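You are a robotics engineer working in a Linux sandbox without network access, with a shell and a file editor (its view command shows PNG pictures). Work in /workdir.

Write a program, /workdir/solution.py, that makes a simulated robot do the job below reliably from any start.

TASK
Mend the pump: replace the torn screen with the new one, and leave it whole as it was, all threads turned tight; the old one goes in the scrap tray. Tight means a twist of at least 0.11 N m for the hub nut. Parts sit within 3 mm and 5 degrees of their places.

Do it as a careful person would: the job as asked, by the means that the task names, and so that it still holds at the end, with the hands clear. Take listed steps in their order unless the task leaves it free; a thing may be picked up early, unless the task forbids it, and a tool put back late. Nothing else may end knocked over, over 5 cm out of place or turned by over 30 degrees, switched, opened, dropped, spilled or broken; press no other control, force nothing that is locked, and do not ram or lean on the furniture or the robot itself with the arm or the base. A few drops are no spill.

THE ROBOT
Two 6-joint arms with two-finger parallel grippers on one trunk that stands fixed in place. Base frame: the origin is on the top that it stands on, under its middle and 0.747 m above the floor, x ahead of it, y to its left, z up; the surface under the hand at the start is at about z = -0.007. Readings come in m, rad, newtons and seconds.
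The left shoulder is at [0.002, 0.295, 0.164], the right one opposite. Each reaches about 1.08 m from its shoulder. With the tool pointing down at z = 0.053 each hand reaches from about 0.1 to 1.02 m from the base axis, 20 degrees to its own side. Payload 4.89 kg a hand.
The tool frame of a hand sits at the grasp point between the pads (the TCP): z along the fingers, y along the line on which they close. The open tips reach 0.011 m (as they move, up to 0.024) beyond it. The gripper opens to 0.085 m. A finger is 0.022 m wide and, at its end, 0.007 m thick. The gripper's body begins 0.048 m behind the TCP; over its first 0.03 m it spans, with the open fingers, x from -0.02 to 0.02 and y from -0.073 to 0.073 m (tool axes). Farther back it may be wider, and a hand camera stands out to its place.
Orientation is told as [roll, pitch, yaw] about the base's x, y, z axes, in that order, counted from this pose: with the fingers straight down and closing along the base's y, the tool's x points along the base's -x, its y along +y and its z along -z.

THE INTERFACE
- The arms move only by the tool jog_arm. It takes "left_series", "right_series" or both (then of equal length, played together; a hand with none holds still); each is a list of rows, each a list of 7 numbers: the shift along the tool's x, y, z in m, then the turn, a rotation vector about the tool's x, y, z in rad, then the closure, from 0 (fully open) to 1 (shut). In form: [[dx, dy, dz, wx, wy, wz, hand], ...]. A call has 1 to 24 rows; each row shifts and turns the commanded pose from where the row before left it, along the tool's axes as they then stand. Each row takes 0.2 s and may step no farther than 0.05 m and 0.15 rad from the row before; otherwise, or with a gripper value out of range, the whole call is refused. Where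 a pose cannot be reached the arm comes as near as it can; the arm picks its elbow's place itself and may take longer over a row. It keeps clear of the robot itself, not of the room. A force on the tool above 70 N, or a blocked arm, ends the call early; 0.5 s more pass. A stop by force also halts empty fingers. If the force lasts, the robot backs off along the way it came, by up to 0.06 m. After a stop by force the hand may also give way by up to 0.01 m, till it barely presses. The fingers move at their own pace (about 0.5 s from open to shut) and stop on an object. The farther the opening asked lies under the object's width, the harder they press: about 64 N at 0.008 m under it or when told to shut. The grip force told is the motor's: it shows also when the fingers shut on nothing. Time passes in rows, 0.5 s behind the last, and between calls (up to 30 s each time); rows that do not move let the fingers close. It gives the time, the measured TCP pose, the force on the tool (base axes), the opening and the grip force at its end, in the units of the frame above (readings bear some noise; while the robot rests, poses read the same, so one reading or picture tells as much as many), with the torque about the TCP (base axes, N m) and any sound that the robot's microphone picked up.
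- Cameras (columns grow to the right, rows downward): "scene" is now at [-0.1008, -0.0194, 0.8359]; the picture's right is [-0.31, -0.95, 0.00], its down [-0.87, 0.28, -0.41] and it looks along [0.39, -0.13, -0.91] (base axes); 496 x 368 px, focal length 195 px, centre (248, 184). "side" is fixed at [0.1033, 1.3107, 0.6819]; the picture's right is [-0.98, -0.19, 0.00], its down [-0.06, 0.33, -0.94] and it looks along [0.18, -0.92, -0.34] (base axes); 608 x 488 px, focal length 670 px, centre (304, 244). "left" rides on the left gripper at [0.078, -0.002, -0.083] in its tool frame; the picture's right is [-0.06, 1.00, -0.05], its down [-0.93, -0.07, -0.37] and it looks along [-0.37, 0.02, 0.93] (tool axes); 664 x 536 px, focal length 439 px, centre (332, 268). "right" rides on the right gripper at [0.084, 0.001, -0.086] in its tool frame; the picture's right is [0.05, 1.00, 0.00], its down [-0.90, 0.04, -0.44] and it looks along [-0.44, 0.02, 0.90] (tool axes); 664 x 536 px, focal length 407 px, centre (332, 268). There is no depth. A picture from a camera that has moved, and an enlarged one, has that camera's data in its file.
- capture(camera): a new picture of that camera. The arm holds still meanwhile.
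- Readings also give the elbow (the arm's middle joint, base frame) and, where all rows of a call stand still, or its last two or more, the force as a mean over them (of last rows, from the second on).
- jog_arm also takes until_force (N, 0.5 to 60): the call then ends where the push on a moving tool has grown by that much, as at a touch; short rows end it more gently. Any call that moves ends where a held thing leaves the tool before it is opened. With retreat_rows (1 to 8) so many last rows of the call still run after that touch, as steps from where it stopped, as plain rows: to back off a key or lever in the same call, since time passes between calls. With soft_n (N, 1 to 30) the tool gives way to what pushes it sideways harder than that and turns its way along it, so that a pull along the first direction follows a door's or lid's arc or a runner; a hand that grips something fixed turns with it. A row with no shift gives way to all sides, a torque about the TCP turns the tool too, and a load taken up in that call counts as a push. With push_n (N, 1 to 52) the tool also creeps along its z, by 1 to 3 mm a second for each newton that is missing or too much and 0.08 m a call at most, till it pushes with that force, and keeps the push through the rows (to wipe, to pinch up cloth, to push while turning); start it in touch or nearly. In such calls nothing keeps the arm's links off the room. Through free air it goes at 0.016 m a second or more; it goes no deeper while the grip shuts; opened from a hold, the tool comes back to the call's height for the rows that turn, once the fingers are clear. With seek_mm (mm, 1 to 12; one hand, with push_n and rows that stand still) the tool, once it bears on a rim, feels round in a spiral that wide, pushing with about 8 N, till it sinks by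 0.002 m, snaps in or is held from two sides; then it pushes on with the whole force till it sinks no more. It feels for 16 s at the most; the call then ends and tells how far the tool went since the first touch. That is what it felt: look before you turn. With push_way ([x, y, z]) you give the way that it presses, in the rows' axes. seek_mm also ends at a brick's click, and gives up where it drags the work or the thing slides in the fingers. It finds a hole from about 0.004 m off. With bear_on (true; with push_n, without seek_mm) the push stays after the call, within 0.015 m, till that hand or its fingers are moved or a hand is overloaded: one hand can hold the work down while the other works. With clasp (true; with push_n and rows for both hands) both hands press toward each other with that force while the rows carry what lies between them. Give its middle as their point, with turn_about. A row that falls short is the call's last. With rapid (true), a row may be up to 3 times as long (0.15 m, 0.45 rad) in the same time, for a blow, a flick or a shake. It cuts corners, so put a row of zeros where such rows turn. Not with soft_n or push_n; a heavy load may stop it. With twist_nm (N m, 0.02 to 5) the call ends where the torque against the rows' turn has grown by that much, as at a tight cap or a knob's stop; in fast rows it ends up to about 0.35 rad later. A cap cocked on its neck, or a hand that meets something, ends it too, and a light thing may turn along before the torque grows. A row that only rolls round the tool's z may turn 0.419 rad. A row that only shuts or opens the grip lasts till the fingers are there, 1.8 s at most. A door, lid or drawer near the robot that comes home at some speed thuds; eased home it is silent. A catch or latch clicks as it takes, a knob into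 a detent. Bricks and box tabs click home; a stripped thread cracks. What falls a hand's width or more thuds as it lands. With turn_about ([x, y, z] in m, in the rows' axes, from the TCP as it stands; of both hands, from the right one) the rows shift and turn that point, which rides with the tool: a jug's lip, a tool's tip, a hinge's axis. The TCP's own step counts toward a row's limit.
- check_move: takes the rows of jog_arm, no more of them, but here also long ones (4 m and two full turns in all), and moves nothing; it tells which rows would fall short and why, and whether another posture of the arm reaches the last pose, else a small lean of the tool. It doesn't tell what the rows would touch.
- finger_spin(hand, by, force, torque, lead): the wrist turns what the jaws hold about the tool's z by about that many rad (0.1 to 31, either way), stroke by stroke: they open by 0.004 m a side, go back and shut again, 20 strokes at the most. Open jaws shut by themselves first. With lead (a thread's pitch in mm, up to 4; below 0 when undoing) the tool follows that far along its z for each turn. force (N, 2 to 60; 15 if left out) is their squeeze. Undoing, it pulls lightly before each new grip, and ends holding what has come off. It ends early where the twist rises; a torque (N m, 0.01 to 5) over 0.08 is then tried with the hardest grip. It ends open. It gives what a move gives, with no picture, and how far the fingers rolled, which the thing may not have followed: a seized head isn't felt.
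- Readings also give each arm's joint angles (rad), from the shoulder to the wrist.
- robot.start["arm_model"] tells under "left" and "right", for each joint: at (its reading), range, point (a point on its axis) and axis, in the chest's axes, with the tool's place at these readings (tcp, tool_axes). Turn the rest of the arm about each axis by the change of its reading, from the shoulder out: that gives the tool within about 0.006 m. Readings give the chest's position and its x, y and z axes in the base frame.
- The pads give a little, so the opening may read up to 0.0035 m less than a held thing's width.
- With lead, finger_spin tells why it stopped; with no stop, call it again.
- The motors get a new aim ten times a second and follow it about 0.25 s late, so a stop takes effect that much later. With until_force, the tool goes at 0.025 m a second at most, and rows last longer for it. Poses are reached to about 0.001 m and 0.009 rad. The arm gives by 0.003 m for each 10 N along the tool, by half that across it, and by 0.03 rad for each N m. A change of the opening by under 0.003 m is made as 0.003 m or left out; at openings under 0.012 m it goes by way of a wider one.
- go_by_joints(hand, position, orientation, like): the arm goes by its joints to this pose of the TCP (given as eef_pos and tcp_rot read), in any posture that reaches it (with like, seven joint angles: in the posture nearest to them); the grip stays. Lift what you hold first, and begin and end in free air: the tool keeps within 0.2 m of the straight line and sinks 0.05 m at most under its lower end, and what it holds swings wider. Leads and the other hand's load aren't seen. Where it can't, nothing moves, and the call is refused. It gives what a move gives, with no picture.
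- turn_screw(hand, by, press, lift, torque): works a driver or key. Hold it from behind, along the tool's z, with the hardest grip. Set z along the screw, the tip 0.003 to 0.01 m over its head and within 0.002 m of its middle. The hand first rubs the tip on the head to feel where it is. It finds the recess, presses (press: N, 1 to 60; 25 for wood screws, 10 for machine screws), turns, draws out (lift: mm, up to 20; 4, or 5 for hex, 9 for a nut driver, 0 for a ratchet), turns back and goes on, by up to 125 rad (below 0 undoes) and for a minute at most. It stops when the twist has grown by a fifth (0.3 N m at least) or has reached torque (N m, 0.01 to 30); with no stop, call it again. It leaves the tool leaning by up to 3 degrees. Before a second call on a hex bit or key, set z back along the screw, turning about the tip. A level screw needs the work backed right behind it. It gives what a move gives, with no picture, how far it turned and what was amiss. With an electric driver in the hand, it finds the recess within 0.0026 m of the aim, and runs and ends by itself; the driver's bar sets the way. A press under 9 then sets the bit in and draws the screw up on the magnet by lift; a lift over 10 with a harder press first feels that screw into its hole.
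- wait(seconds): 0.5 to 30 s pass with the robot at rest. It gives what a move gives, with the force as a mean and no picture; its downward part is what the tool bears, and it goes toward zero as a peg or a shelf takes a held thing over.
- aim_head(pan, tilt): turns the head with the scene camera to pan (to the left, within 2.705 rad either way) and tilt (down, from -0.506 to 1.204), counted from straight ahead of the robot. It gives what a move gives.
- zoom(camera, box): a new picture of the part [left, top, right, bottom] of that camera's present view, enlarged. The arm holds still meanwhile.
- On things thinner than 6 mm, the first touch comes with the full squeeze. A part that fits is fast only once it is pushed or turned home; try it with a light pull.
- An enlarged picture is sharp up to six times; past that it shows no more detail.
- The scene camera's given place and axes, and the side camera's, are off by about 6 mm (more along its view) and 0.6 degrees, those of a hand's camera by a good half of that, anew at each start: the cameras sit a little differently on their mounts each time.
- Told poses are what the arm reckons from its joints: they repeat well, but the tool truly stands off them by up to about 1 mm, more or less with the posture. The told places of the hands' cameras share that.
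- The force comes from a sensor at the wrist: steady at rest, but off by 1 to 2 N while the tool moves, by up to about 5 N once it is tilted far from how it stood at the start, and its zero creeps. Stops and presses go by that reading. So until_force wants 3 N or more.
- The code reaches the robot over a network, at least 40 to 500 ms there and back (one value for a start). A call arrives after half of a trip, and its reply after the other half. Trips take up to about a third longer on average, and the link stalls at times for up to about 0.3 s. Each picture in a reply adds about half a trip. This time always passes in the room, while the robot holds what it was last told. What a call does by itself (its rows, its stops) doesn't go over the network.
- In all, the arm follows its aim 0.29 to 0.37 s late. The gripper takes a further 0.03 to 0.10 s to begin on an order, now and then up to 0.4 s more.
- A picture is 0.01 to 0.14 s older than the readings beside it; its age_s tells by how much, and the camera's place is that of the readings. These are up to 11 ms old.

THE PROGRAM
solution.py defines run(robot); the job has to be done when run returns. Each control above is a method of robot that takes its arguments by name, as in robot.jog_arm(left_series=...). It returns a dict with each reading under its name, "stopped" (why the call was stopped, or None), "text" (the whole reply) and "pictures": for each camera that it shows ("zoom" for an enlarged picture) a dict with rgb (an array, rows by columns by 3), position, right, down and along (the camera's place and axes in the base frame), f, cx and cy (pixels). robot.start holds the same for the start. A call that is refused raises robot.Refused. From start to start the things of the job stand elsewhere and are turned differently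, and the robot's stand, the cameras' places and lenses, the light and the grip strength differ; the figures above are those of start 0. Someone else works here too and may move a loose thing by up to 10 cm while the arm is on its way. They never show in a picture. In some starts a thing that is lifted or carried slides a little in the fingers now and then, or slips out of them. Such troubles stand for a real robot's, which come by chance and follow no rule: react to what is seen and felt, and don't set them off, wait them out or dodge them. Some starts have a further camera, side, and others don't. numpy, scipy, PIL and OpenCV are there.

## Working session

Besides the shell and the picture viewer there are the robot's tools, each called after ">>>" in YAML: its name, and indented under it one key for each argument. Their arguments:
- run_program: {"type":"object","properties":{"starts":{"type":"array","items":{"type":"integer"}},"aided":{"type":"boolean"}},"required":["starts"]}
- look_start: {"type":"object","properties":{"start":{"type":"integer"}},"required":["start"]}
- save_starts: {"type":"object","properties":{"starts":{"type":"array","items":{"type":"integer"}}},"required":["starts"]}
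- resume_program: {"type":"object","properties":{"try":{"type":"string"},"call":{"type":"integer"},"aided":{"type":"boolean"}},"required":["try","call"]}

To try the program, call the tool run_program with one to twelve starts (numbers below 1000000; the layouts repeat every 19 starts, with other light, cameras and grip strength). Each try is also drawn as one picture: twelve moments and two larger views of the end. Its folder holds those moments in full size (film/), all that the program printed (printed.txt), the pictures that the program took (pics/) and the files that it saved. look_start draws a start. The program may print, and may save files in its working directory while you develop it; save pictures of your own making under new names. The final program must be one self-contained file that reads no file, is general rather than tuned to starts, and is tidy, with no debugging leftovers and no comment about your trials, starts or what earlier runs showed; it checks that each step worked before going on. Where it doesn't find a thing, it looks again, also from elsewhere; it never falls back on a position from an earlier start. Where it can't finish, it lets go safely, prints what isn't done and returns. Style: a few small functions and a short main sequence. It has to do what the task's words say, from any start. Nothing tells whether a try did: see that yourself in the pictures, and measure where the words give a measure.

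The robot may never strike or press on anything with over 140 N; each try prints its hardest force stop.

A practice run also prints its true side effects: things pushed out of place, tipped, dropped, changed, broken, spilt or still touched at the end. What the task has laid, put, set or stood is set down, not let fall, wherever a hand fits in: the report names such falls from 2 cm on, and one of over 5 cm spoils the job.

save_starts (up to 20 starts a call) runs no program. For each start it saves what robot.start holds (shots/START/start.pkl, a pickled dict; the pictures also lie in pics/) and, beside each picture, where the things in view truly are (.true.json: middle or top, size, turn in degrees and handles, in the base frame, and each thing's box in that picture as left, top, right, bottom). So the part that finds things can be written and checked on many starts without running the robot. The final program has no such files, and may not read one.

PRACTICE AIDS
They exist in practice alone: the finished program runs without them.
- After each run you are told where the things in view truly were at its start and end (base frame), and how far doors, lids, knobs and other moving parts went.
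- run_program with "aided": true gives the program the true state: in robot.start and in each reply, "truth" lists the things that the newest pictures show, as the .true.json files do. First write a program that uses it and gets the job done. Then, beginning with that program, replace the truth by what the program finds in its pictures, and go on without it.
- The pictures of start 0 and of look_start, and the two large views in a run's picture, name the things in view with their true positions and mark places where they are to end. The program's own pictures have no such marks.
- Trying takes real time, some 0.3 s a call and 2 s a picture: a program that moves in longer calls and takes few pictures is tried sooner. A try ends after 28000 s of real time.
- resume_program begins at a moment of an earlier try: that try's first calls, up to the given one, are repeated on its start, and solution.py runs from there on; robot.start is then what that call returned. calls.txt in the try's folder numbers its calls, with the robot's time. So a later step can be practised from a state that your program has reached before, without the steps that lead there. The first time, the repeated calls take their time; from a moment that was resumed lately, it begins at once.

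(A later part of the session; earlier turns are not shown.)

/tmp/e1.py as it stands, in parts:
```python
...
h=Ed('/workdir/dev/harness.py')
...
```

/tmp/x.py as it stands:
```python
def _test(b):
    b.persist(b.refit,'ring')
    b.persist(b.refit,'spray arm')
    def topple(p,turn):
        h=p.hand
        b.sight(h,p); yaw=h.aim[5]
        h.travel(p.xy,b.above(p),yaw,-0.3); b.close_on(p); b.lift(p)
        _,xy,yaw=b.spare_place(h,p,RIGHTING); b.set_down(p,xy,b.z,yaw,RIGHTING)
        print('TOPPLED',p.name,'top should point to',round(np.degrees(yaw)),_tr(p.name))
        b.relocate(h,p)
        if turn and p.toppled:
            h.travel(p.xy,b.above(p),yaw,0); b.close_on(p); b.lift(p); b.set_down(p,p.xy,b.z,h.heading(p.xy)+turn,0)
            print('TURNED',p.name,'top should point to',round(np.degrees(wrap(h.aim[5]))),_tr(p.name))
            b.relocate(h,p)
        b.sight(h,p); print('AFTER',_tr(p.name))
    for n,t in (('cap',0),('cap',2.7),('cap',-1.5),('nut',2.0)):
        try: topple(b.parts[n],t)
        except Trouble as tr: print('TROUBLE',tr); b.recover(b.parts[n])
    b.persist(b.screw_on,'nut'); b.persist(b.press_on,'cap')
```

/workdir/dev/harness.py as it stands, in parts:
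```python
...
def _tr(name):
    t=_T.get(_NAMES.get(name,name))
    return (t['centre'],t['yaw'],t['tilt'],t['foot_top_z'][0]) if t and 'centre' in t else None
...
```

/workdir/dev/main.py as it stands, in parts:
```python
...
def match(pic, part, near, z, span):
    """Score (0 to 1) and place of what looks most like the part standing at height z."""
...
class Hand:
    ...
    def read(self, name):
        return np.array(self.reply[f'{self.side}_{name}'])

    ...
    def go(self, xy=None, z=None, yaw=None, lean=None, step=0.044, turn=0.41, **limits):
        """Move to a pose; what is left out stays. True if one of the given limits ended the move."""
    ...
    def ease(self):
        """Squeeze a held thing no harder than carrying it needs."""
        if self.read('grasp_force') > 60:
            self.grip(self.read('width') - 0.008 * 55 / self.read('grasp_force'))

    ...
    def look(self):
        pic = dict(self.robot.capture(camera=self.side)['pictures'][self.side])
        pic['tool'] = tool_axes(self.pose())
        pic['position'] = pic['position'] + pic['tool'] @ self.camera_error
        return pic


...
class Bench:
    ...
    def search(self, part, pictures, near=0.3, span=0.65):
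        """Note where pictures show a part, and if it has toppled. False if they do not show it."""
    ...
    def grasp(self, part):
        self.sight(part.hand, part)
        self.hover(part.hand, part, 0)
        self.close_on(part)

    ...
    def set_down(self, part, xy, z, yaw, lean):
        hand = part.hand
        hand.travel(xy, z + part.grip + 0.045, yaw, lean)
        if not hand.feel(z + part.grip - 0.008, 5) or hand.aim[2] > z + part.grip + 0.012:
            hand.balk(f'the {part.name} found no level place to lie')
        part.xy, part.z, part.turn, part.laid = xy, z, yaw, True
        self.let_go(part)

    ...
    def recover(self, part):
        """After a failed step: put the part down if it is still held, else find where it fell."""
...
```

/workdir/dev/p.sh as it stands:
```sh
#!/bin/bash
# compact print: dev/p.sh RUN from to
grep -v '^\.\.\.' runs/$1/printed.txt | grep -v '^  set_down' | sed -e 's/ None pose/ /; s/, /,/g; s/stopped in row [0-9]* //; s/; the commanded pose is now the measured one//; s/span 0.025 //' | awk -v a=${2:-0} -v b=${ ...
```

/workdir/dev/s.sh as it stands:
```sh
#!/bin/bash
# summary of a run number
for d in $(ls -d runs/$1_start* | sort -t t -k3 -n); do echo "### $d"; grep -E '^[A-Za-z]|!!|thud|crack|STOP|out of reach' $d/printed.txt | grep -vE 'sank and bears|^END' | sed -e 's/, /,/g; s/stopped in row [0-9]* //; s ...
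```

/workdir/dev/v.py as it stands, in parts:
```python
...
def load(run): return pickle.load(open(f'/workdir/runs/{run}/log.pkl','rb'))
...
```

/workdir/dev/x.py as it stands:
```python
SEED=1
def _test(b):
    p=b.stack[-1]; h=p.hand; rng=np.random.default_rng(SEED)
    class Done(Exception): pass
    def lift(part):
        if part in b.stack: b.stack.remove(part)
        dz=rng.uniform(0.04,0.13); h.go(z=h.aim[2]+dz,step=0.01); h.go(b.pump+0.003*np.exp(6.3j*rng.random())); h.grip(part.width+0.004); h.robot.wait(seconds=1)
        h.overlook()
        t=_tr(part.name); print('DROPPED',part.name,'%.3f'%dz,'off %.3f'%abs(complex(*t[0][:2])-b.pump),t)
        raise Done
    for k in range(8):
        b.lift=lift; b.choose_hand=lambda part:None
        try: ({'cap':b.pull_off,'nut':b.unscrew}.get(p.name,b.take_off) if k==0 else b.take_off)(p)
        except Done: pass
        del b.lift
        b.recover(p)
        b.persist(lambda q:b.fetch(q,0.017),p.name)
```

>>> run_program:
  starts: [42,49,51,54,55,56,57,58,59,60,61,62]
  aided: true

```text
start 42: the program ran to its end; ended at 957 s after 556 calls; force stops 0; side effects: none; picture: runs/040_start42/film.png
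truly, at the start (base frame, m): pump housing middle [0.192, 0.061, 0.077], turned -74.0 degrees; new screen middle [0.078, 0.261, 0.0], turned -19.0 degrees; filter guard middle [0.191, 0.061, 0.086], turned -74.0 degrees; spray arm middle [0.191, 0.061, 0.122], turned -74.0 degrees; hub nut middle [0.191, 0.061, 0.143], turned -130.0 degrees; spindle cap middle [0.191, 0.061, 0.164], turned -74.0 degrees; torn screen middle [0.191, 0.061, 0.066], turned -74.0 degrees; scrap tray top [0.273, -0.133, -0.005], turned -92.0 degrees; soda can middle [0.537, -0.257, 0.052], turned 90.0 degrees; leaflet middle [0.525, 0.204, 0.117], turned -72.0 degrees
truly, at the end (base frame, m): pump housing middle [0.192, 0.062, 0.077], turned -74.0 degrees; new screen middle [0.191, 0.061, 0.066], turned -25.0 degrees; filter guard middle [0.191, 0.062, 0.086], turned -73.0 degrees; spray arm middle [0.19, 0.061, 0.122], turned -74.0 degrees; hub nut middle [0.191, 0.061, 0.141], turned -155.0 degrees; spindle cap middle [0.191, 0.061, 0.164], turned -75.0 degrees; torn screen middle [0.274, -0.134, 0.004], turned -49.0 degrees; scrap tray top [0.273, -0.134, -0.005], turned -92.0 degrees

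start 49: the program ran to its end; ended at 1051 s after 528 calls; force stops 0; side effects: none; picture: runs/040_start49/film.png
truly, at the start (base frame, m): pump housing middle [0.389, 0.15, 0.078], turned -81.0 degrees; new screen middle [0.109, 0.222, 0.0], turned 29.0 degrees; filter guard middle [0.388, 0.149, 0.087], turned -81.0 degrees; spray arm middle [0.388, 0.149, 0.123], turned -81.0 degrees; hub nut middle [0.388, 0.149, 0.146], turned -101.0 degrees; spindle cap middle [0.388, 0.149, 0.166], turned -81.0 degrees; torn screen middle [0.388, 0.149, 0.067], turned -81.0 degrees; scrap tray top [0.277, -0.106, -0.005], turned -88.0 degrees; leaflet middle [0.646, 0.247, 0.125], turned -93.0 degrees; applesauce jar middle [0.481, 0.572, 0.061], turned -177.0 degrees; scrap tray middle [0.277, -0.106, 0.003], turned -88.0 degrees; toilet paper roll middle [0.599, -0.119, 0.041], turned 123.0 degrees
truly, at the end (base frame, m): pump housing middle [0.389, 0.15, 0.078], turned -81.0 degrees; new screen middle [0.388, 0.15, 0.067], turned 30.0 degrees; filter guard middle [0.388, 0.15, 0.087], turned -81.0 degrees; spray arm middle [0.388, 0.15, 0.123], turned -81.0 degrees; hub nut middle [0.388, 0.15, 0.143], turned -46.0 degrees; spindle cap middle [0.388, 0.15, 0.166], turned -79.0 degrees; torn screen middle [0.279, -0.106, 0.004], turned -9.0 degrees; scrap tray top [0.277, -0.106, -0.005], turned -88.0 degrees

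start 51: the program ran to its end; ended at 960 s after 531 calls; force stops 0; side effects: none; picture: runs/040_start51/film.png
truly, at the start (base frame, m): pump housing middle [0.283, -0.129, 0.071], turned -44.0 degrees; new screen middle [0.245, -0.36, 0.002], turned -174.0 degrees; filter guard middle [0.282, -0.129, 0.08], turned -44.0 degrees; spray arm middle [0.282, -0.129, 0.112], turned -44.0 degrees; hub nut middle [0.282, -0.129, 0.13], turned -44.0 degrees; spindle cap middle [0.282, -0.129, 0.151], turned -44.0 degrees; torn screen middle [0.282, -0.129, 0.061], turned -44.0 degrees; scrap tray top [0.257, 0.177, -0.003], turned -88.0 degrees; leaflet middle [0.51, -0.1, 0.126], turned -92.0 degrees; ketchup bottle middle [0.671, 0.242, 0.088], turned -175.0 degrees
truly, at the end (base frame, m): pump housing middle [0.283, -0.129, 0.071], turned -44.0 degrees; new screen middle [0.282, -0.13, 0.061], turned -106.0 degrees; filter guard middle [0.282, -0.129, 0.08], turned -45.0 degrees; spray arm middle [0.282, -0.13, 0.112], turned -45.0 degrees; hub nut middle [0.282, -0.129, 0.13], turned -80.0 degrees; spindle cap middle [0.282, -0.129, 0.151], turned -46.0 degrees; torn screen middle [0.259, 0.177, 0.006], turned -171.0 degrees; scrap tray top [0.257, 0.177, -0.003], turned -88.0 degrees

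start 54: the program ran to its end; ended at 1200 s after 674 calls; force stops 0; side effects: none; picture: runs/040_start54/film.png
truly, at the start (base frame, m): pump housing middle [0.244, 0.114, 0.073], turned -161.0 degrees; new screen middle [0.287, 0.382, 0.0], turned -96.0 degrees; filter guard middle [0.243, 0.114, 0.081], turned -161.0 degrees; spray arm middle [0.243, 0.114, 0.115], turned -161.0 degrees; hub nut middle [0.243, 0.114, 0.136], turned 113.0 degrees; spindle cap middle [0.243, 0.114, 0.155], turned -161.0 degrees; torn screen middle [0.243, 0.114, 0.062], turned -161.0 degrees; instant noodle cup middle [0.505, 0.556, 0.041], turned -82.0 degrees; leaflet middle [0.576, 0.173, 0.126], turned -103.0 degrees; scrap tray middle [0.288, -0.162, 0.003], turned -83.0 degrees
truly, at the end (base frame, m): pump housing middle [0.244, 0.114, 0.073], turned -161.0 degrees; new screen middle [0.244, 0.115, 0.062], turned -177.0 degrees; filter guard middle [0.244, 0.115, 0.081], turned -161.0 degrees; bearing ring middle [0.244, 0.115, 0.098], turned -172.0 degrees; spray arm middle [0.244, 0.114, 0.115], turned -161.0 degrees; hub nut middle [0.244, 0.115, 0.134], turned -142.0 degrees; spindle cap middle [0.244, 0.115, 0.155], turned -161.0 degrees; torn screen middle [0.289, -0.163, 0.004], turned -91.0 degrees; scrap tray top [0.288, -0.162, -0.005], turned -83.0 degrees

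start 55: the program ran to its end; ended at 751 s after 407 calls; force stops 0; side effects: none; picture: runs/040_start55/film.png
truly, at the start (base frame, m): pump housing middle [0.369, 0.107, 0.08], turned -117.0 degrees; new screen middle [0.23, -0.105, 0.004], turned -169.0 degrees; filter guard middle [0.368, 0.107, 0.089], turned -117.0 degrees; spray arm middle [0.368, 0.107, 0.124], turned -117.0 degrees; hub nut middle [0.368, 0.107, 0.146], turned 174.0 degrees; spindle cap middle [0.368, 0.107, 0.166], turned -117.0 degrees; torn screen middle [0.368, 0.107, 0.069], turned -117.0 degrees; scrap tray top [0.259, 0.408, -0.001], turned -85.0 degrees; soda can middle [0.575, 0.464, 0.056], turned -2.0 degrees; leaflet middle [0.589, 0.099, 0.123], turned -92.0 degrees
truly, at the end (base frame, m): pump housing middle [0.369, 0.107, 0.08], turned -117.0 degrees; new screen middle [0.368, 0.107, 0.069], turned 138.0 degrees; filter guard middle [0.378, 0.412, 0.008], turned 2.0 degrees; bearing ring middle [0.479, 0.439, 0.002], turned -74.0 degrees; spray arm middle [0.401, -0.269, 0.005], turned -156.0 degrees; hub nut middle [0.31, 0.629, 0.002], turned -27.0 degrees; spindle cap middle [0.438, 0.579, 0.006], turned -49.0 degrees; torn screen middle [0.239, 0.396, 0.008], turned -75.0 degrees; scrap tray top [0.234, 0.397, -0.001], turned -79.0 degrees

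start 56: the program ran to its end; ended at 966 s after 557 calls; force stops 0; side effects: none; picture: runs/040_start56/film.png
truly, at the start (base frame, m): pump housing middle [0.254, 0.06, 0.074], turned -75.0 degrees; new screen middle [0.187, 0.269, 0.006], turned -51.0 degrees; filter guard middle [0.253, 0.06, 0.082], turned -75.0 degrees; spray arm middle [0.253, 0.06, 0.114], turned -75.0 degrees; torn screen middle [0.253, 0.06, 0.065], turned -75.0 degrees; scrap tray top [0.264, -0.176, 0.002], turned -92.0 degrees; leaflet middle [0.563, 0.188, 0.122], turned -96.0 degrees; scrap tray middle [0.264, -0.176, 0.01], turned -92.0 degrees
truly, at the end (base frame, m): pump housing middle [0.254, 0.061, 0.074], turned -75.0 degrees; new screen middle [0.253, 0.061, 0.065], turned -96.0 degrees; filter guard middle [0.253, 0.061, 0.082], turned -76.0 degrees; spray arm middle [0.253, 0.061, 0.114], turned -75.0 degrees; hub nut middle [0.253, 0.061, 0.132], turned -37.0 degrees; spindle cap middle [0.253, 0.061, 0.152], turned -79.0 degrees; torn screen middle [0.264, -0.176, 0.01], turned 7.0 degrees; scrap tray top [0.264, -0.176, 0.002], turned -92.0 degrees

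start 57: the program ran to its end; ended at 1109 s after 639 calls; force stops 0; side effects: none; picture: runs/040_start57/film.png
truly, at the start (base frame, m): pump housing middle [0.295, -0.122, 0.07], turned -169.0 degrees; new screen middle [0.256, -0.363, 0.001], turned 129.0 degrees; filter guard middle [0.295, -0.121, 0.078], turned -169.0 degrees; bearing ring middle [0.295, -0.121, 0.094], turned -169.0 degrees; spray arm middle [0.295, -0.121, 0.11], turned -169.0 degrees; hub nut middle [0.295, -0.121, 0.128], turned -169.0 degrees; spindle cap middle [0.295, -0.121, 0.148], turned -169.0 degrees; torn screen middle [0.295, -0.121, 0.06], turned -169.0 degrees; scrap tray top [0.231, 0.128, -0.003], turned -84.0 degrees; cereal box middle [0.38, -0.657, 0.133], turned -99.0 degrees; leaflet middle [0.563, -0.075, 0.128], turned -73.0 degrees
truly, at the end (base frame, m): pump housing middle [0.291, -0.121, 0.07], turned -168.0 degrees; new screen middle [0.291, -0.121, 0.06], turned -174.0 degrees; filter guard middle [0.291, -0.12, 0.078], turned -167.0 degrees; bearing ring middle [0.291, -0.12, 0.094], turned -167.0 degrees; spray arm middle [0.291, -0.12, 0.11], turned -169.0 degrees; hub nut middle [0.291, -0.12, 0.128], turned -87.0 degrees; spindle cap middle [0.291, -0.12, 0.148], turned -168.0 degrees; torn screen middle [0.233, 0.129, 0.005], turned 159.0 degrees; scrap tray top [0.231, 0.128, -0.003], turned -84.0 degrees

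start 58: the program ran to its end; ended at 978 s after 579 calls; force stops 0; side effects: none; picture: runs/040_start58/film.png
truly, at the start (base frame, m): pump housing middle [0.275, 0.004, 0.085], turned 128.0 degrees; new screen middle [0.203, -0.276, 0.008], turned -150.0 degrees; filter guard middle [0.275, 0.005, 0.093], turned 128.0 degrees; spray arm middle [0.275, 0.005, 0.129], turned 128.0 degrees; hub nut middle [0.275, 0.005, 0.151], turned -162.0 degrees; spindle cap middle [0.275, 0.005, 0.171], turned 128.0 degrees; torn screen middle [0.275, 0.005, 0.073], turned 128.0 degrees; scrap tray top [0.124, 0.187, 0.002], turned 94.0 degrees; honey jar middle [0.379, -0.256, 0.046], turned -110.0 degrees
truly, at the end (base frame, m): pump housing middle [0.274, 0.005, 0.085], turned 128.0 degrees; new screen middle [0.274, 0.005, 0.073], turned 99.0 degrees; filter guard middle [0.274, 0.005, 0.093], turned 128.0 degrees; spray arm middle [0.275, 0.005, 0.129], turned 128.0 degrees; hub nut middle [0.275, 0.006, 0.149], turned 114.0 degrees; spindle cap middle [0.275, 0.006, 0.171], turned 129.0 degrees; torn screen middle [0.121, 0.186, 0.012], turned -170.0 degrees; scrap tray top [0.124, 0.187, 0.002], turned 94.0 degrees

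start 59: the program ran to its end; ended at 1169 s after 559 calls; force stops 0; side effects: none; picture: runs/040_start59/film.png
truly, at the start (base frame, m): pump housing middle [0.314, 0.101, 0.077], turned -83.0 degrees; new screen middle [0.237, -0.111, 0.007], turned 121.0 degrees; filter guard middle [0.313, 0.1, 0.086], turned -83.0 degrees; spray arm middle [0.313, 0.1, 0.119], turned -83.0 degrees; hub nut middle [0.313, 0.1, 0.137], turned -83.0 degrees; spindle cap middle [0.313, 0.1, 0.157], turned -83.0 degrees; torn screen middle [0.313, 0.1, 0.067], turned -83.0 degrees; scrap tray top [0.307, 0.382, 0.002], turned -97.0 degrees; leaflet middle [0.594, 0.241, 0.124], turned -95.0 degrees; scrap tray middle [0.307, 0.382, 0.01], turned -97.0 degrees
truly, at the end (base frame, m): pump housing middle [0.314, 0.103, 0.077], turned -83.0 degrees; new screen middle [0.314, 0.103, 0.067], turned 57.0 degrees; filter guard middle [0.313, 0.104, 0.086], turned -83.0 degrees; spray arm middle [0.314, 0.104, 0.119], turned -83.0 degrees; hub nut middle [0.313, 0.103, 0.137], turned 18.0 degrees; spindle cap middle [0.313, 0.103, 0.157], turned -83.0 degrees; torn screen middle [0.306, 0.38, 0.011], turned 10.0 degrees; scrap tray top [0.307, 0.382, 0.002], turned -97.0 degrees

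start 60: the program ran to its end; ended at 1164 s after 593 calls; force stops 0; side effects: none; picture: runs/040_start60/film.png
truly, at the start (base frame, m): pump housing middle [0.181, 0.167, 0.075], turned -76.0 degrees; new screen middle [0.343, 0.41, 0.008], turned 55.0 degrees; filter guard middle [0.18, 0.167, 0.083], turned -76.0 degrees; spray arm middle [0.18, 0.167, 0.115], turned -76.0 degrees; hub nut middle [0.18, 0.167, 0.132], turned -76.0 degrees; spindle cap middle [0.18, 0.167, 0.152], turned -76.0 degrees; torn screen middle [0.18, 0.167, 0.066], turned -76.0 degrees; scrap tray top [0.329, -0.032, 0.004], turned -94.0 degrees; leaflet middle [0.627, 0.364, 0.123], turned -101.0 degrees
truly, at the end (base frame, m): pump housing middle [0.181, 0.167, 0.075], turned -76.0 degrees; new screen middle [0.181, 0.168, 0.066], turned 47.0 degrees; filter guard middle [0.181, 0.168, 0.083], turned -76.0 degrees; spray arm middle [0.181, 0.167, 0.115], turned -77.0 degrees; hub nut middle [0.18, 0.167, 0.132], turned 40.0 degrees; spindle cap middle [0.18, 0.167, 0.152], turned -78.0 degrees; torn screen middle [0.332, -0.033, 0.012], turned -60.0 degrees; scrap tray top [0.329, -0.032, 0.004], turned -94.0 degrees

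start 61: the program ran to its end; ended at 1230 s after 587 calls; force stops 0; side effects: none; picture: runs/040_start61/film.png
truly, at the start (base frame, m): pump housing middle [0.192, 0.061, 0.077], turned -74.0 degrees; new screen middle [0.078, 0.261, 0.0], turned -19.0 degrees; filter guard middle [0.191, 0.061, 0.086], turned -74.0 degrees; spray arm middle [0.191, 0.061, 0.122], turned -74.0 degrees; hub nut middle [0.191, 0.061, 0.143], turned -130.0 degrees; spindle cap middle [0.191, 0.061, 0.164], turned -74.0 degrees; torn screen middle [0.191, 0.061, 0.066], turned -74.0 degrees; scrap tray top [0.273, -0.133, -0.005], turned -92.0 degrees; leaflet middle [0.525, 0.204, 0.117], turned -72.0 degrees; soda can middle [0.537, -0.257, 0.052], turned 90.0 degrees
truly, at the end (base frame, m): pump housing middle [0.192, 0.061, 0.077], turned -74.0 degrees; new screen middle [0.192, 0.061, 0.066], turned 3.0 degrees; filter guard middle [0.191, 0.062, 0.086], turned -74.0 degrees; spray arm middle [0.191, 0.061, 0.122], turned -74.0 degrees; hub nut middle [0.191, 0.061, 0.141], turned -156.0 degrees; spindle cap middle [0.191, 0.061, 0.164], turned -75.0 degrees; torn screen middle [0.274, -0.134, 0.004], turned -49.0 degrees; scrap tray top [0.273, -0.133, -0.005], turned -92.0 degrees

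start 62: the program ran to its end; ended at 917 s after 584 calls; force stops 0; side effects: none; picture: runs/040_start62/film.png
truly, at the start (base frame, m): pump housing middle [0.289, 0.062, 0.076], turned -82.0 degrees; new screen middle [0.262, 0.293, 0.007], turned 145.0 degrees; filter guard middle [0.288, 0.062, 0.084], turned -82.0 degrees; spray arm middle [0.288, 0.062, 0.116], turned -82.0 degrees; hub nut middle [0.288, 0.062, 0.134], turned 9.0 degrees; spindle cap middle [0.288, 0.062, 0.154], turned -82.0 degrees; torn screen middle [0.288, 0.062, 0.066], turned -82.0 degrees; scrap tray top [0.181, -0.212, 0.002], turned -90.0 degrees; soda can middle [0.562, 0.424, 0.059], turned 76.0 degrees; leaflet middle [0.526, 0.04, 0.125], turned -80.0 degrees; honey jar middle [0.322, 0.482, 0.046], turned 118.0 degrees
truly, at the end (base frame, m): pump housing middle [0.289, 0.061, 0.076], turned -82.0 degrees; new screen middle [0.288, 0.061, 0.066], turned 45.0 degrees; filter guard middle [0.288, 0.062, 0.084], turned -82.0 degrees; spray arm middle [0.287, 0.062, 0.116], turned -81.0 degrees; hub nut middle [0.288, 0.061, 0.134], turned -176.0 degrees; spindle cap middle [0.288, 0.061, 0.154], turned -81.0 degrees; torn screen middle [0.181, -0.212, 0.011], turned 9.0 degrees; scrap tray top [0.181, -0.212, 0.002], turned -90.0 degrees
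```

```bash
cd /workdir && dev/s.sh 040 210
```

```text
### runs/040_start42
   !! SLID 289 new screen [2.6,0.5,1.5,41.0] tcp z 0.3348
   !! SLID 296 new screen [-1.5,-0.7,-0.6,-12.0] tcp z 0.1784
   !! SLID 298 new screen [-0.9,0.1,0.5,-8.0] tcp z 0.1689
   !! SLID 300 new screen [-0.3,0.1,-0.4,-11.0] tcp z 0.1533
   !! SLID 302 new screen [0.7,0.3,-0.0,-6.0] tcp z 0.1033
   !! MOVED 341 spray arm [0.491,0.611,0.001] -> [0.466,0.568,0.001] 43.0 0
   !! MOVED 342 spray arm [0.466,0.568,0.001] -> [0.443,0.528,0.001] 43.0 0
The pump is mended.
FINAL housing moved 1.0 mm 0 deg; cap(1,0.1,-1,0) nut(1,0.6,-81,0) spray arm(2,-0.6,0,0) ring(2,0.2,0,0) guard(1,-0.3,1,0) new screen(1,0.2,49,0)
### runs/040_start49
The pump is mended.
FINAL housing moved 0.0 mm 0 deg; cap(1,0.2,2,0) nut(1,-0.1,35,0) spray arm(1,-0.0,0,0) ring(1,0.0,0,0) guard(1,-0.3,0,0) new screen(1,0.5,111,0)
### runs/040_start51
The pump is mended.
FINAL housing moved 0.0 mm 0 deg; cap(1,0.2,-2,0) nut(1,0.0,-36,0) spray arm(1,-0.1,-1,0) ring(1,-0.5,-3,0) guard(1,0.0,-1,0) new screen(1,0.9,-62,0)
### runs/040_start54
   !! SLID 196 spray arm [1.4,0.3,-15.0,0.0] tcp z 0.0336
   | STOP 196 (right hand): the held thing left the tool
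spray arm: it slipped out of the fingers
   !! MOVED 209 spray arm [0.421,-0.4,0.001] -> [0.461,-0.398,0.001] -177.0 0
   !! MOVED 210 spray arm [0.461,-0.398,0.001] -> [0.499,-0.395,0.001] -177.0 0
spray arm: the jaws did not shut on the spray arm
   !! SLID 233 spray arm [1.7,4.0,-107.8,0.0] tcp z 0.125
   | STOP 233 (right hand): the held thing left the tool
spray arm: it slipped out of the fingers
   | STOP 316 (right hand): the held thing left the tool
torn screen: it slipped out of the fingers
   !! SLID 399 guard [-0.2,1.1,-3.3,2.0] tcp z 0.3368
   | 452 heard: thud
   !! SLID 452 spray arm [-2.2,-1.3,-289.2,0.0] tcp z 0.3071
   | STOP 452 (right hand): the held thing left the tool
spray arm: it slipped out of the fingers
   !! SLID 510 nut [0.3,-0.1,4.4,0.0] tcp z 0.3347
nut: the nut has slid in the fingers
The pump is mended.
FINAL housing moved 0.0 mm 0 deg; cap(1,-0.4,0,0) nut(1,-0.8,19,0) spray arm(0,-1.0,0,0) ring(1,-0.8,-11,0) guard(1,-0.4,0,0) new screen(1,0.2,-16,0)
### runs/040_start55
   !! SLID 319 guard [1.6,1.1,-5.1,2.0] tcp z 0.335
guard: the guard has slid in the fingers
   !! MOVED 324 bearing ring [0.449,0.44,0.002] -> [0.475,0.44,0.002] -74.0 0
   | 324 heard: thud
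   !! SLID 324 guard [19.4,-75.5,-273.9,148.0] tcp z 0.3359
   | STOP 324 (left hand): the held thing left the tool
guard: it slipped out of the fingers
   !! SLID 325 guard [7.5,-2.6,-22.9,18.0] tcp z 0.3358
   !! MOVED 346 torn screen [0.257,0.407,0.008] -> [0.239,0.397,0.008] -74.0 0
guard: something is in the way of gripping the guard
guard: something is in the way of gripping the guard
guard: something is in the way of gripping the guard
guard: something is in the way of gripping the guard
Stopped because every try with the guard failed. Not done: refit the guard,refit the ring,refit the spray arm,screw on the nut,press on the cap.
FINAL housing moved 0.0 mm 0 deg; cap(477,-161.0,68,0) nut(525,-141.6,90,0) spray arm(377,-119.9,-39,0) ring(350,-105.2,43,0) guard(305,-93.8,119,171) new screen(1,-0.4,-105,0)
### runs/040_start56
   !! SLID 196 spray arm [0.1,-0.1,-8.8,0.0] tcp z 0.3342
   !! SLID 236 guard [1.2,-0.2,-3.4,1.0] tcp z 0.0768
   !! SLID 317 guard [0.8,-0.3,-5.7,1.0] tcp z 0.3359
guard: the guard has slid in the fingers
The pump is mended.
FINAL housing moved 1.0 mm 0 deg; cap(1,-0.1,-4,0) nut(1,0.3,38,0) spray arm(1,-0.3,0,0) ring(1,-0.1,-3,0) guard(1,-0.0,-1,0) new screen(1,0.4,-21,0)
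### runs/040_start57
The pump is mended.
FINAL housing moved 4.1 mm 1 deg; cap(1,0.0,0,0) nut(1,-0.5,81,0) spray arm(1,0.0,-1,0) ring(1,-0.7,1,0) guard(1,-0.5,1,0) new screen(0,-0.0,-6,0)
### runs/040_start58
   !! MOVED 362 spray arm [0.411,0.18,0.009] -> [0.441,0.131,0.009] 85.0 0
spray arm: something is in the way of gripping the spray arm
The pump is mended.
FINAL housing moved 1.4 mm 0 deg; cap(1,0.1,1,0) nut(1,0.6,-14,0) spray arm(1,0.4,0,0) ring(1,0.2,1,0) guard(0,0.7,0,0) new screen(0,1.2,-29,0)
### runs/040_start59
The pump is mended.
FINAL housing moved 2.0 mm 0 deg; cap(1,-0.7,0,0) nut(1,-0.6,101,0) spray arm(1,-0.5,0,0) ring(1,-0.8,-2,0) guard(1,0.0,0,0) new screen(0,0.1,140,0)
### runs/040_start60
The pump is mended.
FINAL housing moved 0.0 mm 0 deg; cap(1,-0.2,-2,0) nut(1,-0.0,116,0) spray arm(0,0.1,-1,0) ring(1,0.1,-3,0) guard(1,-0.0,0,0) new screen(1,0.1,123,0)
### runs/040_start61
   !! SLID 293 new screen [1.5,0.9,-0.0,27.0] tcp z 0.336
   !! SLID 300 new screen [-1.0,-1.1,0.5,-5.0] tcp z 0.1755
   !! SLID 302 new screen [-2.1,0.4,0.4,-10.0] tcp z 0.1561
   !! SLID 308 new screen [-0.8,-0.7,-0.2,-5.0] tcp z 0.1503
new screen: the new screen does not go down the spindle
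   !! SLID 312 new screen [1.9,3.5,-0.6,4.0] tcp z 0.3629
   !! SLID 314 new screen [-0.9,-3.3,0.1,-1.0] tcp z 0.0698
   !! SLID 316 new screen [2.0,-0.2,-12.6,-10.0] tcp z 0.0374
The pump is mended.
FINAL housing moved 0.0 mm 0 deg; cap(1,0.1,-1,0) nut(1,0.6,-82,0) spray arm(1,-0.6,0,0) ring(1,0.2,-1,0) guard(1,-0.3,0,0) new screen(0,0.2,77,0)
### runs/040_start62
   !! SLID 311 guard [0.9,0.7,-6.6,1.0] tcp z 0.3372
guard: the guard has slid in the fingers
The pump is mended.
FINAL housing moved 1.0 mm 0 deg; cap(1,0.1,1,0) nut(1,0.7,-94,0) spray arm(2,0.3,1,0) ring(1,-0.3,-11,0) guard(1,0.0,0,0) new screen(1,0.6,127,0)
```

```bash
cd /workdir && for d in runs/021_* runs/022_* runs/027_* runs/034_* runs/040_*; do python3 - $d <<'EOF'
import sys,re
L=open(sys.argv[1]+'/printed.txt').read().split('\n'); last=None; o=[]
for l in L:
    m=re.match(r'\s+(close_on|lift|spare_place) (\d+)',l)
    if m:
        last=(m[1],int(m[2]))
        if m[1]=='close_on': g=re.search(r' w \S+ (\S+)',l)[1]; z0=float(re.search(r'pose \[\S+ \S+ (\S+),',l)[1])
    m=re.search(r'SLID (\d+) ([a-z ]+) (\[.*\]) tcp z (\S+)',l)
    if m: o.append('%s %s+%d %s z%.2f>%.2f'%(m[2],last[0][:5],int(m[1])-last[1],[round(x) for x in eval(m[3])],z0,float(m[4])))
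if o: print(sys.argv[1][5:],'g',g,'|',' | '.join(o[:6]).replace(', ',','))
EOF
done
```

```text
034_start41 g 35.8 | guard close+2 [0,0,-7,1] z0.08>0.34 | guard close+1 [1,1,-8,1] z0.01>0.34 | guard spare+1 [8,-9,-296,-1] z0.01>0.34 | ring close+1 [0,0,-128,0] z0.00>0.15
034_start45 g 44.3 | nut spare+4 [-1,0,3,0] z0.15>0.02 | new screen lift+1 [-4,0,0,1] z0.01>0.34
034_start46 g 79.3 | new screen lift+5 [-2,-2,-73,0] z0.01>0.17
034_start47 g 64.4 | guard spare+5 [1,0,-4,0] z0.09>0.03
034_start48 g 52.6 | nut spare+1 [-2,0,5,0] z0.14>0.33 | guard lift+5 [1,0,-4,1] z0.00>0.12
034_start50 g 65.6 | new screen close+2 [9,-27,-89,13] z0.01>0.14 | new screen close+3 [2,2,-15,-13] z0.01>0.14
034_start51 g 49.3 | new screen lift+2 [-32,148,-166,58] z0.01>0.25 | new screen lift+3 [-52,46,-49,-58] z0.01>0.25
040_start42 g 96.4 | new screen close+2 [3,0,2,41] z-0.00>0.33 | new screen lift+7 [-2,-1,-1,-12] z-0.00>0.18 | new screen lift+9 [-1,0,0,-8] z-0.00>0.17 | new screen lift+11 [0,0,0,-11] z-0.00>0.15 | new screen lift+13 [1,0,0,-6] z-0.00>0.10
040_start54 g 64.9 | spray arm spare+4 [1,0,-15,0] z0.11>0.03 | spray arm close+2 [2,4,-108,0] z-0.01>0.12 | guard lift+1 [0,1,-3,2] z-0.00>0.34 | spray arm close+2 [-2,-1,-289,0] z-0.01>0.31 | nut lift+1 [0,0,4,0] z-0.00>0.33
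040_start55 g 71.3 | guard lift+1 [2,1,-5,2] z0.00>0.34 | guard spare+1 [19,-76,-274,148] z0.00>0.34 | guard spare+2 [8,-3,-23,18] z0.00>0.34
040_start56 g 79.1 | spray arm close+3 [0,0,-9,0] z0.11>0.33 | guard spare+2 [1,0,-3,1] z0.08>0.08 | guard lift+1 [1,0,-6,1] z0.01>0.34
040_start61 g 67.5 | new screen close+2 [2,1,0,27] z-0.00>0.34 | new screen lift+7 [-1,-1,0,-5] z-0.00>0.18 | new screen lift+9 [-2,0,0,-10] z-0.00>0.16 | new screen lift+15 [-1,-1,0,-5] z-0.00>0.15 | new screen spare+1 [2,4,-1,4] z-0.00>0.36 | new screen spare+3 [-1,-3,0,-1] z-0.00>0.07
040_start62 g 92.6 | guard close+2 [1,1,-7,1] z0.01>0.34Traceback (most recent call last):
  File "<stdin>", line 9, in <module>
NameError: name 'z0' is not defined
Traceback (most recent call last):
  File "<stdin>", line 9, in <module>
NameError: name 'z0' is not defined
Traceback (most recent call last):
  File "<stdin>", line 9, in <module>
NameError: name 'z0' is not defined
Traceback (most recent call last):
  File "<stdin>", line 9, in <module>
NameError: name 'z0' is not defined
Traceback (most recent call last):
  File "<stdin>", line 9, in <module>
NameError: name 'z0' is not defined
Traceback (most recent call last):
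  File "<stdin>", line 9, in <module>
NameError: name 'z0' is not defined
Traceback (most recent call last):
  File "<stdin>", line 9, in <module>
NameError: name 'z0' is not defined
Traceback (most recent call last):
  File "<stdin>", line 9, in <module>
NameError: name 'z0' is not defined
```

```bash
cd /workdir && dev/p.sh 040_start55 312 326 200; dev/p.sh 040_start54 186 198 200;  dev/p.sh 040_start54 310 318 200; dev/p.sh 040_start54 448 454 200; sed -n '318,326p' runs/040_start55/calls.txt | tr '\n' ';'
```

```text
    feel 315  left False pose [0.181,0.6502,0.0034,0.0,0.55,0.047] F [-0.2,1.8,-1.7] Tz 0.19 w 0.0532 0.2 
  close_on 316 guard left  [0.1811,0.6502,0.0036,0.0,0.55,0.049] F [-0.1,1.8,-1.1] Tz 0.17 w 0.0369 71.3 ([0.18,0.649,0.005],-65.0,0,-0.005)
  lift 318 guard left  [0.1821,0.6489,0.31,-0.002,0.55,0.047] F [-0.4,1.6,-2.4] Tz 0.11 w 0.0369 44.2 ([0.181,0.649,0.311],-65.0,0,0.3)
   !! SLID 319 guard [1.6,1.1,-5.1,2.0] tcp z 0.335
     match 322 guard span 0.02 score 0.26 (0.3688,0.1024) err mm (0.8-3.6j) dz 9.0
guard: the guard has slid in the fingers
  spare_place 323 guard left cost 0.52 (0.1800,0.6500) 0.04
   !! MOVED 324 bearing ring [0.449,0.44,0.002] -> [0.475,0.44,0.002] -74.0 0
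   | 324 heard: thud
   !! SLID 324 guard [19.4,-75.5,-273.9,148.0] tcp z 0.3359
   | STOP 324 (left hand): the held thing left the tool
guard: it slipped out of the fingers
   !! SLID 325 guard [7.5,-2.6,-22.9,18.0] tcp z 0.3358
  let_go 326 guard left  [0.3789,0.4977,0.3095,0.005,0.547,-0.359] F [-0.2,1.1,-1.7] Tz 0.09 w 0.0536 0.0 ([0.377,0.415,0.009],0.0,168,-0.018)
    feel 188  right False pose [0.2438,0.1145,0.1088,-0.007,0.0,0.356] F [0.3,0.3,0.4] Tz 0.0 w 0.0619 0.1 
  close_on 189 spray arm right  [0.2439,0.1145,0.1088,-0.007,0.0,0.356] F [0.1,0.3,0.5] Tz -0.01 w 0.046 64.3 ([0.243,0.114,0.115],-160.0,0,0.105)
    feel 191  right False pose [0.2437,0.1144,0.1654,-0.007,0.0,0.356] F [0.7,0.6,-1.5] Tz -0.04 w 0.046 64.6 
  lift 192 spray arm right  [0.2435,0.1154,0.3103,-0.007,0.0,0.356] F [0.5,0.2,-1.3] Tz -0.01 w 0.046 64.2 ([0.243,0.115,0.317],-160.0,0,0.307)
  spare_place 192 spray arm right cost 0.18 (0.4200,-0.4000) 0.06
   !! SLID 196 spray arm [1.4,0.3,-15.0,0.0] tcp z 0.0336
   | STOP 196 (right hand): the held thing left the tool
spray arm: it slipped out of the fingers
  let_go 198 spray arm right  [0.4198,-0.4,0.1555,-0.002,0.005,0.051] F [0.1,0.0,-0.8] Tz -0.02 w 0.0619 0.1 ([0.421,-0.4,0.001],-177.0,0,-0.009)
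    feel 313  right False pose [0.2443,0.1146,0.0607,-0.002,0.545,-1.136] F [0.3,0.6,0.3] Tz 0.15 w 0.0491 0.0 
  close_on 314 torn screen right  [0.2444,0.1145,0.0608,-0.002,0.545,-1.136] F [0.0,0.7,0.8] Tz 0.15 w 0.0341 64.3 ([0.243,0.115,0.062],-160.0,0,0.053)
   | STOP 316 (right hand): the held thing left the tool
torn screen: it slipped out of the fingers
  let_go 318 torn screen right  [0.2441,0.1142,0.1809,0.0,0.545,-1.136] F [0.6,0.7,-0.3] Tz 0.15 w 0.0489 0.0 ([0.243,0.115,0.062],-162.0,0,0.053)
    feel 449  right False pose [0.4193,-0.4009,-0.006,0.002,0.0,0.047] F [-0.3,0.0,0.6] Tz 0.01 w 0.0624 0.1 
  close_on 450 spray arm right  [0.4193,-0.4009,-0.0059,0.002,0.0,0.047] F [0.1,0.0,0.5] Tz 0.0 w 0.046 64.3 ([0.42,-0.4,0.001],-177.0,0,-0.009)
   | 452 heard: thud
   !! SLID 452 spray arm [-2.2,-1.3,-289.2,0.0] tcp z 0.3071
   | STOP 452 (right hand): the held thing left the tool
spray arm: it slipped out of the fingers
  let_go 454 spray arm right  [0.4195,-0.4005,0.2833,0.0,0.0,0.047] F [-0.1,0.7,-1.2] Tz -0.01 w 0.0616 0.1 ([0.418,-0.401,0.001],-176.0,0,-0.009)
318 577.2 s jog_arm;319 582.1 s jog_arm;320 583.5 s jog_arm;321 584.5 s jog_arm;322 584.7 s capture;323 588.2 s jog_arm;324 591.2 s jog_arm;325 592.4 s jog_arm;326 593.4 s jog_arm;
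```

```bash
cd /workdir && grep '== call' runs/040_start55/printed.txt | sed -n 8p; grep '== call' runs/040_start54/printed.txt | sed -n '3p;10p'; cat > dev/x_creep.py <<'EOF'
def _test(b):
    p=b.parts[NAME]; h=p.hand; home=p.xy
    def off():
        h.look(); t=_tr(p.name); o=np.array(t[0])-h.read('eef_pos'); return '%.1f/%d'%(o[2]*1e3,t[2])
    for k in range(6):
        b.recover(p); b.grasp(p); o=[k,h.read('width'),h.read('grasp_force'),off()]; yaw,lean=h.aim[5],h.aim[4]
        try:
            if k%2==0: h.ease()
            o+=['eased',h.read('grasp_force'),off()]
            for z in (0.03,0.1,0.03,0.1,0.03):
                h.go(z=z,step=0.025); o.append(off())
                h.robot.wait(seconds=3); o.append(off())
            b.set_down(p,p.xy,b.z,yaw,lean)
        except Trouble as t: o.append(t)
        print('CREEP',*o)
EOF
(echo "NAME='guard'"; cat dev/x_creep.py) > dev/x.py; C=$(grep '== call' runs/040_start55/printed.txt | sed -n 8p | cut -d' ' -f3); python3 dev/mk.py 040_start55 $C 1 dev/x.py
```

```text
== call 298 t 542.8 refit ('guard',)
== call 178 t 306.2 take_off ('spray arm',)
== call 434 t 779.3 refit ('spray arm',)
```

>>> resume_program:
  try: "040_start55"
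  call: 298
  aided: true

```text
start 55: the program ran to its end; ended at 836 s after 212 calls; force stops 0; side effects: none; picture: runs/041_start55/film.png
truly, at the start (base frame, m): pump housing middle [0.369, 0.107, 0.08], turned -117.0 degrees; new screen middle [0.23, -0.105, 0.004], turned -169.0 degrees; filter guard middle [0.368, 0.107, 0.089], turned -117.0 degrees; spray arm middle [0.368, 0.107, 0.124], turned -117.0 degrees; hub nut middle [0.368, 0.107, 0.146], turned 174.0 degrees; spindle cap middle [0.368, 0.107, 0.166], turned -117.0 degrees; torn screen middle [0.368, 0.107, 0.069], turned -117.0 degrees; scrap tray top [0.259, 0.408, -0.001], turned -85.0 degrees; soda can middle [0.575, 0.464, 0.056], turned -2.0 degrees; leaflet middle [0.589, 0.099, 0.123], turned -92.0 degrees
truly, at the end (base frame, m): pump housing middle [0.369, 0.107, 0.08], turned -117.0 degrees; new screen middle [0.368, 0.107, 0.069], turned 138.0 degrees; filter guard middle [0.181, 0.651, 0.005], turned -65.0 degrees; spray arm middle [0.401, -0.269, 0.005], turned -156.0 degrees; hub nut middle [0.31, 0.629, 0.002], turned -27.0 degrees; spindle cap middle [0.438, 0.579, 0.006], turned -49.0 degrees; torn screen middle [0.261, 0.406, 0.008], turned -79.0 degrees; scrap tray top [0.259, 0.408, -0.001], turned -85.0 degrees; scrap tray middle [0.259, 0.408, 0.007], turned -85.0 degrees; soda can middle [0.575, 0.464, 0.056], turned -2.0 degrees
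```

```bash
cd /workdir && grep -E 'CREEP' runs/041_start55/printed.txt; (echo "NAME='spray arm'"; cat dev/x_creep.py) > dev/x.py; python3 dev/mk.py 040_start54 434 1 dev/x.py
```

```text
CREEP 0 0.0369 71.2 -25.0/0 eased 44.2 -25.1/0 -25.3/0 -25.3/0 -24.8/0 -25.8/0 -25.6/0 -24.6/0 -25.2/0 -25.2/0 -24.7/0 -24.7/0
CREEP 1 0.0369 71.5 -24.6/0 eased 71.5 -24.6/0 -24.9/0 -24.9/0 -24.9/0 -24.9/0 -24.3/0 -24.3/0 -25.0/0 -25.0/0 -24.6/0 -24.6/0
CREEP 2 0.0369 72.0 -24.7/0 eased 44.6 -24.7/0 -25.3/0 -25.3/0 -25.5/0 -25.5/0 -24.9/0 -24.9/0 -25.6/0 -25.6/0 -25.0/0 -25.0/0
CREEP 3 0.0369 71.3 -24.4/0 eased 71.3 -24.4/0 -24.5/0 -24.5/0 -25.0/0 -25.0/0 -24.4/0 -24.4/0 -24.2/0 -25.2/0 -24.7/0 -24.7/0
CREEP 4 0.0369 71.6 -25.2/0 eased 44.5 -25.2/0 -25.5/0 -25.5/0 -25.0/0 -26.0/0 -25.2/0 -25.2/0 -25.1/0 -26.1/0 -25.0/0 -25.0/0
CREEP 5 0.0369 71.7 -25.1/0 eased 71.7 -25.1/0 -24.6/0 -24.6/0 -25.3/0 -25.3/0 -24.4/0 -24.4/0 -25.3/0 -25.3/0 -25.0/0 -25.0/0
```

>>> resume_program:
  try: "040_start54"
  call: 434
  aided: true

```text
start 54: the program ran to its end; ended at 1054 s after 204 calls; force stops 0; side effects: none; picture: runs/042_start54/film.png
truly, at the start (base frame, m): pump housing middle [0.244, 0.114, 0.073], turned -161.0 degrees; new screen middle [0.287, 0.382, 0.0], turned -96.0 degrees; filter guard middle [0.243, 0.114, 0.081], turned -161.0 degrees; spray arm middle [0.243, 0.114, 0.115], turned -161.0 degrees; hub nut middle [0.243, 0.114, 0.136], turned 113.0 degrees; spindle cap middle [0.243, 0.114, 0.155], turned -161.0 degrees; torn screen middle [0.243, 0.114, 0.062], turned -161.0 degrees; instant noodle cup middle [0.505, 0.556, 0.041], turned -82.0 degrees; leaflet middle [0.576, 0.173, 0.126], turned -103.0 degrees; scrap tray middle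 [0.288, -0.162, 0.003], turned -83.0 degrees
truly, at the end (base frame, m): pump housing middle [0.244, 0.114, 0.073], turned -161.0 degrees; new screen middle [0.244, 0.115, 0.062], turned -177.0 degrees; filter guard middle [0.244, 0.115, 0.081], turned -161.0 degrees; bearing ring middle [0.244, 0.115, 0.098], turned -172.0 degrees; spray arm middle [0.421, -0.404, 0.001], turned -179.0 degrees; hub nut middle [0.36, 0.52, -0.002], turned -4.0 degrees; spindle cap middle [0.32, 0.61, 0.001], turned -66.0 degrees; torn screen middle [0.289, -0.163, 0.004], turned -91.0 degrees; scrap tray top [0.288, -0.162, -0.005], turned -83.0 degrees; scrap tray middle [0.288, -0.162, 0.003], turned -83.0 degrees
```

```bash
cd /workdir && grep -E 'CREEP' runs/042_start54/printed.txt
```

```text
CREEP 0 0.046 64.1 -16.9/0 eased 64.1 -16.9/0 -16.9/0 -16.9/0 -17.3/0 -17.3/0 -17.5/0 -17.5/0 it slipped out of the fingers
CREEP 1 0.046 64.4 -16.5/0 eased 64.4 -16.5/0 -17.3/0 -17.3/0 -17.3/0 -17.3/0 -17.3/0 -17.3/0 -16.2/0 -16.2/0 -16.7/0 -16.7/0
CREEP 2 0.046 64.4 -17.0/0 eased 64.9 -17.0/0 -17.9/0 -17.9/0 -17.2/0 -17.2/0 -17.8/0 -17.8/0 -17.7/0 -17.7/0 -17.5/0 -17.5/0
CREEP 3 0.046 64.1 -16.6/0 eased 64.1 -16.6/0 -16.5/0 -16.5/0 -16.8/0 -16.8/0 -16.8/0 -16.8/0 -16.7/0 -16.7/0 -17.1/0 -17.1/0
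CREEP 4 0.046 64.7 -17.0/0 eased 65.0 -17.0/0 -16.8/0 -16.8/0 -17.5/0 -17.5/0 -17.4/0 -17.4/0 -17.2/0 -17.2/0 -17.6/0 -17.6/0
CREEP 5 0.046 64.9 -16.7/0 eased 64.9 -16.7/0 -17.4/0 -17.4/0 -16.5/0 -17.5/0 -16.7/0 -16.7/0 -17.5/0 -17.5/0 -17.9/0 -17.9/0
```

```bash
cd /workdir && dev/p.sh 040_start61 283 345 190 | grep -v feel; python3 - <<'EOF'
import pickle,numpy as np
s=pickle.load(open('/workdir/shots/42/start.pkl','rb'))
m=s['arm_model']['left']; print(np.round(m['point'],3).tolist(), m['at'])
EOF
cat > dev/x.py <<'EOF'
def _test(b):
    p=b.parts['new screen']; h=p.hand; b.grasp(p); ims=[]
    for z in np.arange(0.04,0.3,0.03):
        h.go(z=z,step=0.01); q=h.look(); print('UP %.2f'%z,_tr(p.name),h.read('contact_force'),h.read('joint angles')); ims.append(q['rgb'][::2,::2,::-1])
    cv2.imwrite('up.png',np.vstack([np.hstack(ims[:4]),np.hstack(ims[4:8])]))
EOF
grep '== call' runs/040_start61/printed.txt | sed -n 7p; python3 dev/mk.py 040_start61 $(grep '== call' runs/040_start61/printed.txt | sed -n 7p | cut -d' ' -f3) 1 dev/x.py
```

```text
     match 284 new screen score 0.84 (0.0779,0.2617) err mm (-0.1+0.7j) dz -0.1
     match 286 new screen score 0.85 (0.0777,0.2619) err mm (-0.3+0.9j) dz -0.1
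  close_on 291 new screen left  [0.0782,0.2623,-0.0013,-0.005,0.546,-1.285] F [0.6,-1.7,1.1] Tz -0.04 w 0.0352 67.9 ([0.079,0.261,0.0],-19.0,0,-0.009)
   !! SLID 293 new screen [1.5,0.9,-0.0,27.0] tcp z 0.336
  lift 293 new screen left  [0.0779,0.2645,0.3097,0.002,0.546,-1.274] F [0.2,-1.6,-1.3] Tz -0.06 w 0.0341 39.5 ([0.08,0.262,0.311],-5.0,27,0.258)
     match 297 new screen span 0.02 score 0.22 (0.1892,0.0640) err mm (-3.8+4j) dz 43.9
   | 300 the left tool went since the first touch: [-0.0014,0.0005,-0.0251]
   !! SLID 300 new screen [-1.0,-1.1,0.5,-5.0] tcp z 0.1755
   | STOP 300 (left hand): it sank and bears again,or is held from two sides
   | 302 the left tool went since the first touch: [-0.0006,-0.0007,-0.0142]
   !! SLID 302 new screen [-2.1,0.4,0.4,-10.0] tcp z 0.1561
   | STOP 302 (left hand): it sank and bears again,or is held from two sides
   | 304 the left tool went since the first touch: [0.0007,0.0001,-0.0004]
   | STOP 304 (left hand): it sank and bears again,or is held from two sides
   | 306 the left tool went since the first touch: [0.0005,0.0,-0.0005]
   | STOP 306 (left hand): it sank and bears again,or is held from two sides
   | 308 the left tool went since the first touch: [0.0002,-0.0013,-0.0046]
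   !! SLID 308 new screen [-0.8,-0.7,-0.2,-5.0] tcp z 0.1503
   | STOP 308 (left hand): it sank and bears again,or is held from two sides
   | 310 the left tool went since the first touch: [0.0003,-0.0009,-0.0067]
   | STOP 310 (left hand): it sank and bears again,or is held from two sides
new screen: the new screen does not go down the spindle
  spare_place 311 new screen left cost 0.68 (0.3000,0.4700) 0.56
   !! SLID 312 new screen [1.9,3.5,-0.6,4.0] tcp z 0.3629
   !! SLID 314 new screen [-0.9,-3.3,0.1,-1.0] tcp z 0.0698
   !! SLID 316 new screen [2.0,-0.2,-12.6,-10.0] tcp z 0.0374
  let_go 317 new screen left  [0.3001,0.4696,0.0415,0.0,0.547,0.56] F [0.7,-1.4,-1.9] Tz -0.1 w 0.0504 0.1 ([0.302,0.471,0.0],100.0,0,-0.009)
     match 323 housing score 0.84 (0.1912,0.0622) err mm (-0.8+1.2j) dz -0.1
     match 329 new screen score 0.85 (0.3015,0.4710) err mm (-0.5-0j) dz -0.1
  close_on 334 new screen left  [0.3009,0.4711,-0.0009,0.009,0.548,0.576] F [1.3,-2.1,-0.6] Tz -0.13 w 0.0331 67.2 ([0.301,0.472,0.0],100.0,0,-0.009)
  lift 336 new screen left  [0.3007,0.4702,0.31,0.009,0.548,0.576] F [0.5,-2.0,-2.2] Tz -0.15 w 0.0331 67.6 ([0.301,0.471,0.311],100.0,0,0.302)
     match 340 new screen span 0.02 score 0.59 (0.1904,0.0625) err mm (-1.6+0.5j) dz 1.0
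  thread_on 342 new screen left  [0.1913,0.0612,0.0652,0.0,0.552,-1.127] F [0.1,-1.8,-1.2] Tz -0.05 w 0.0331 66.8 ([0.192,0.061,0.067],2.0,0,0.057)
  let_go 344 new screen left  [0.1922,0.0613,0.1904,0.0,0.55,-1.127] F [0.0,-0.6,-0.8] Tz -0.05 w 0.0508 0.1 ([0.192,0.061,0.066],3.0,0,0.056)
== call 344 t 750.8 refit ('guard',)
[[0.06, 0.42, 0.0], [0.073, 0.283, 0.0], [0.073, 0.283, 0.0], [-0.038, 0.403, 0.413], [0.346, 0.441, 0.482], [0.358, 0.314, 0.482], [0.458, 0.324, 0.382]] [-0.09721, -0.23562, 0.0, 1.62979, 1.39382, 1.57062, -0.09774]
== call 270 t 566.1 refit ('new screen',)
```

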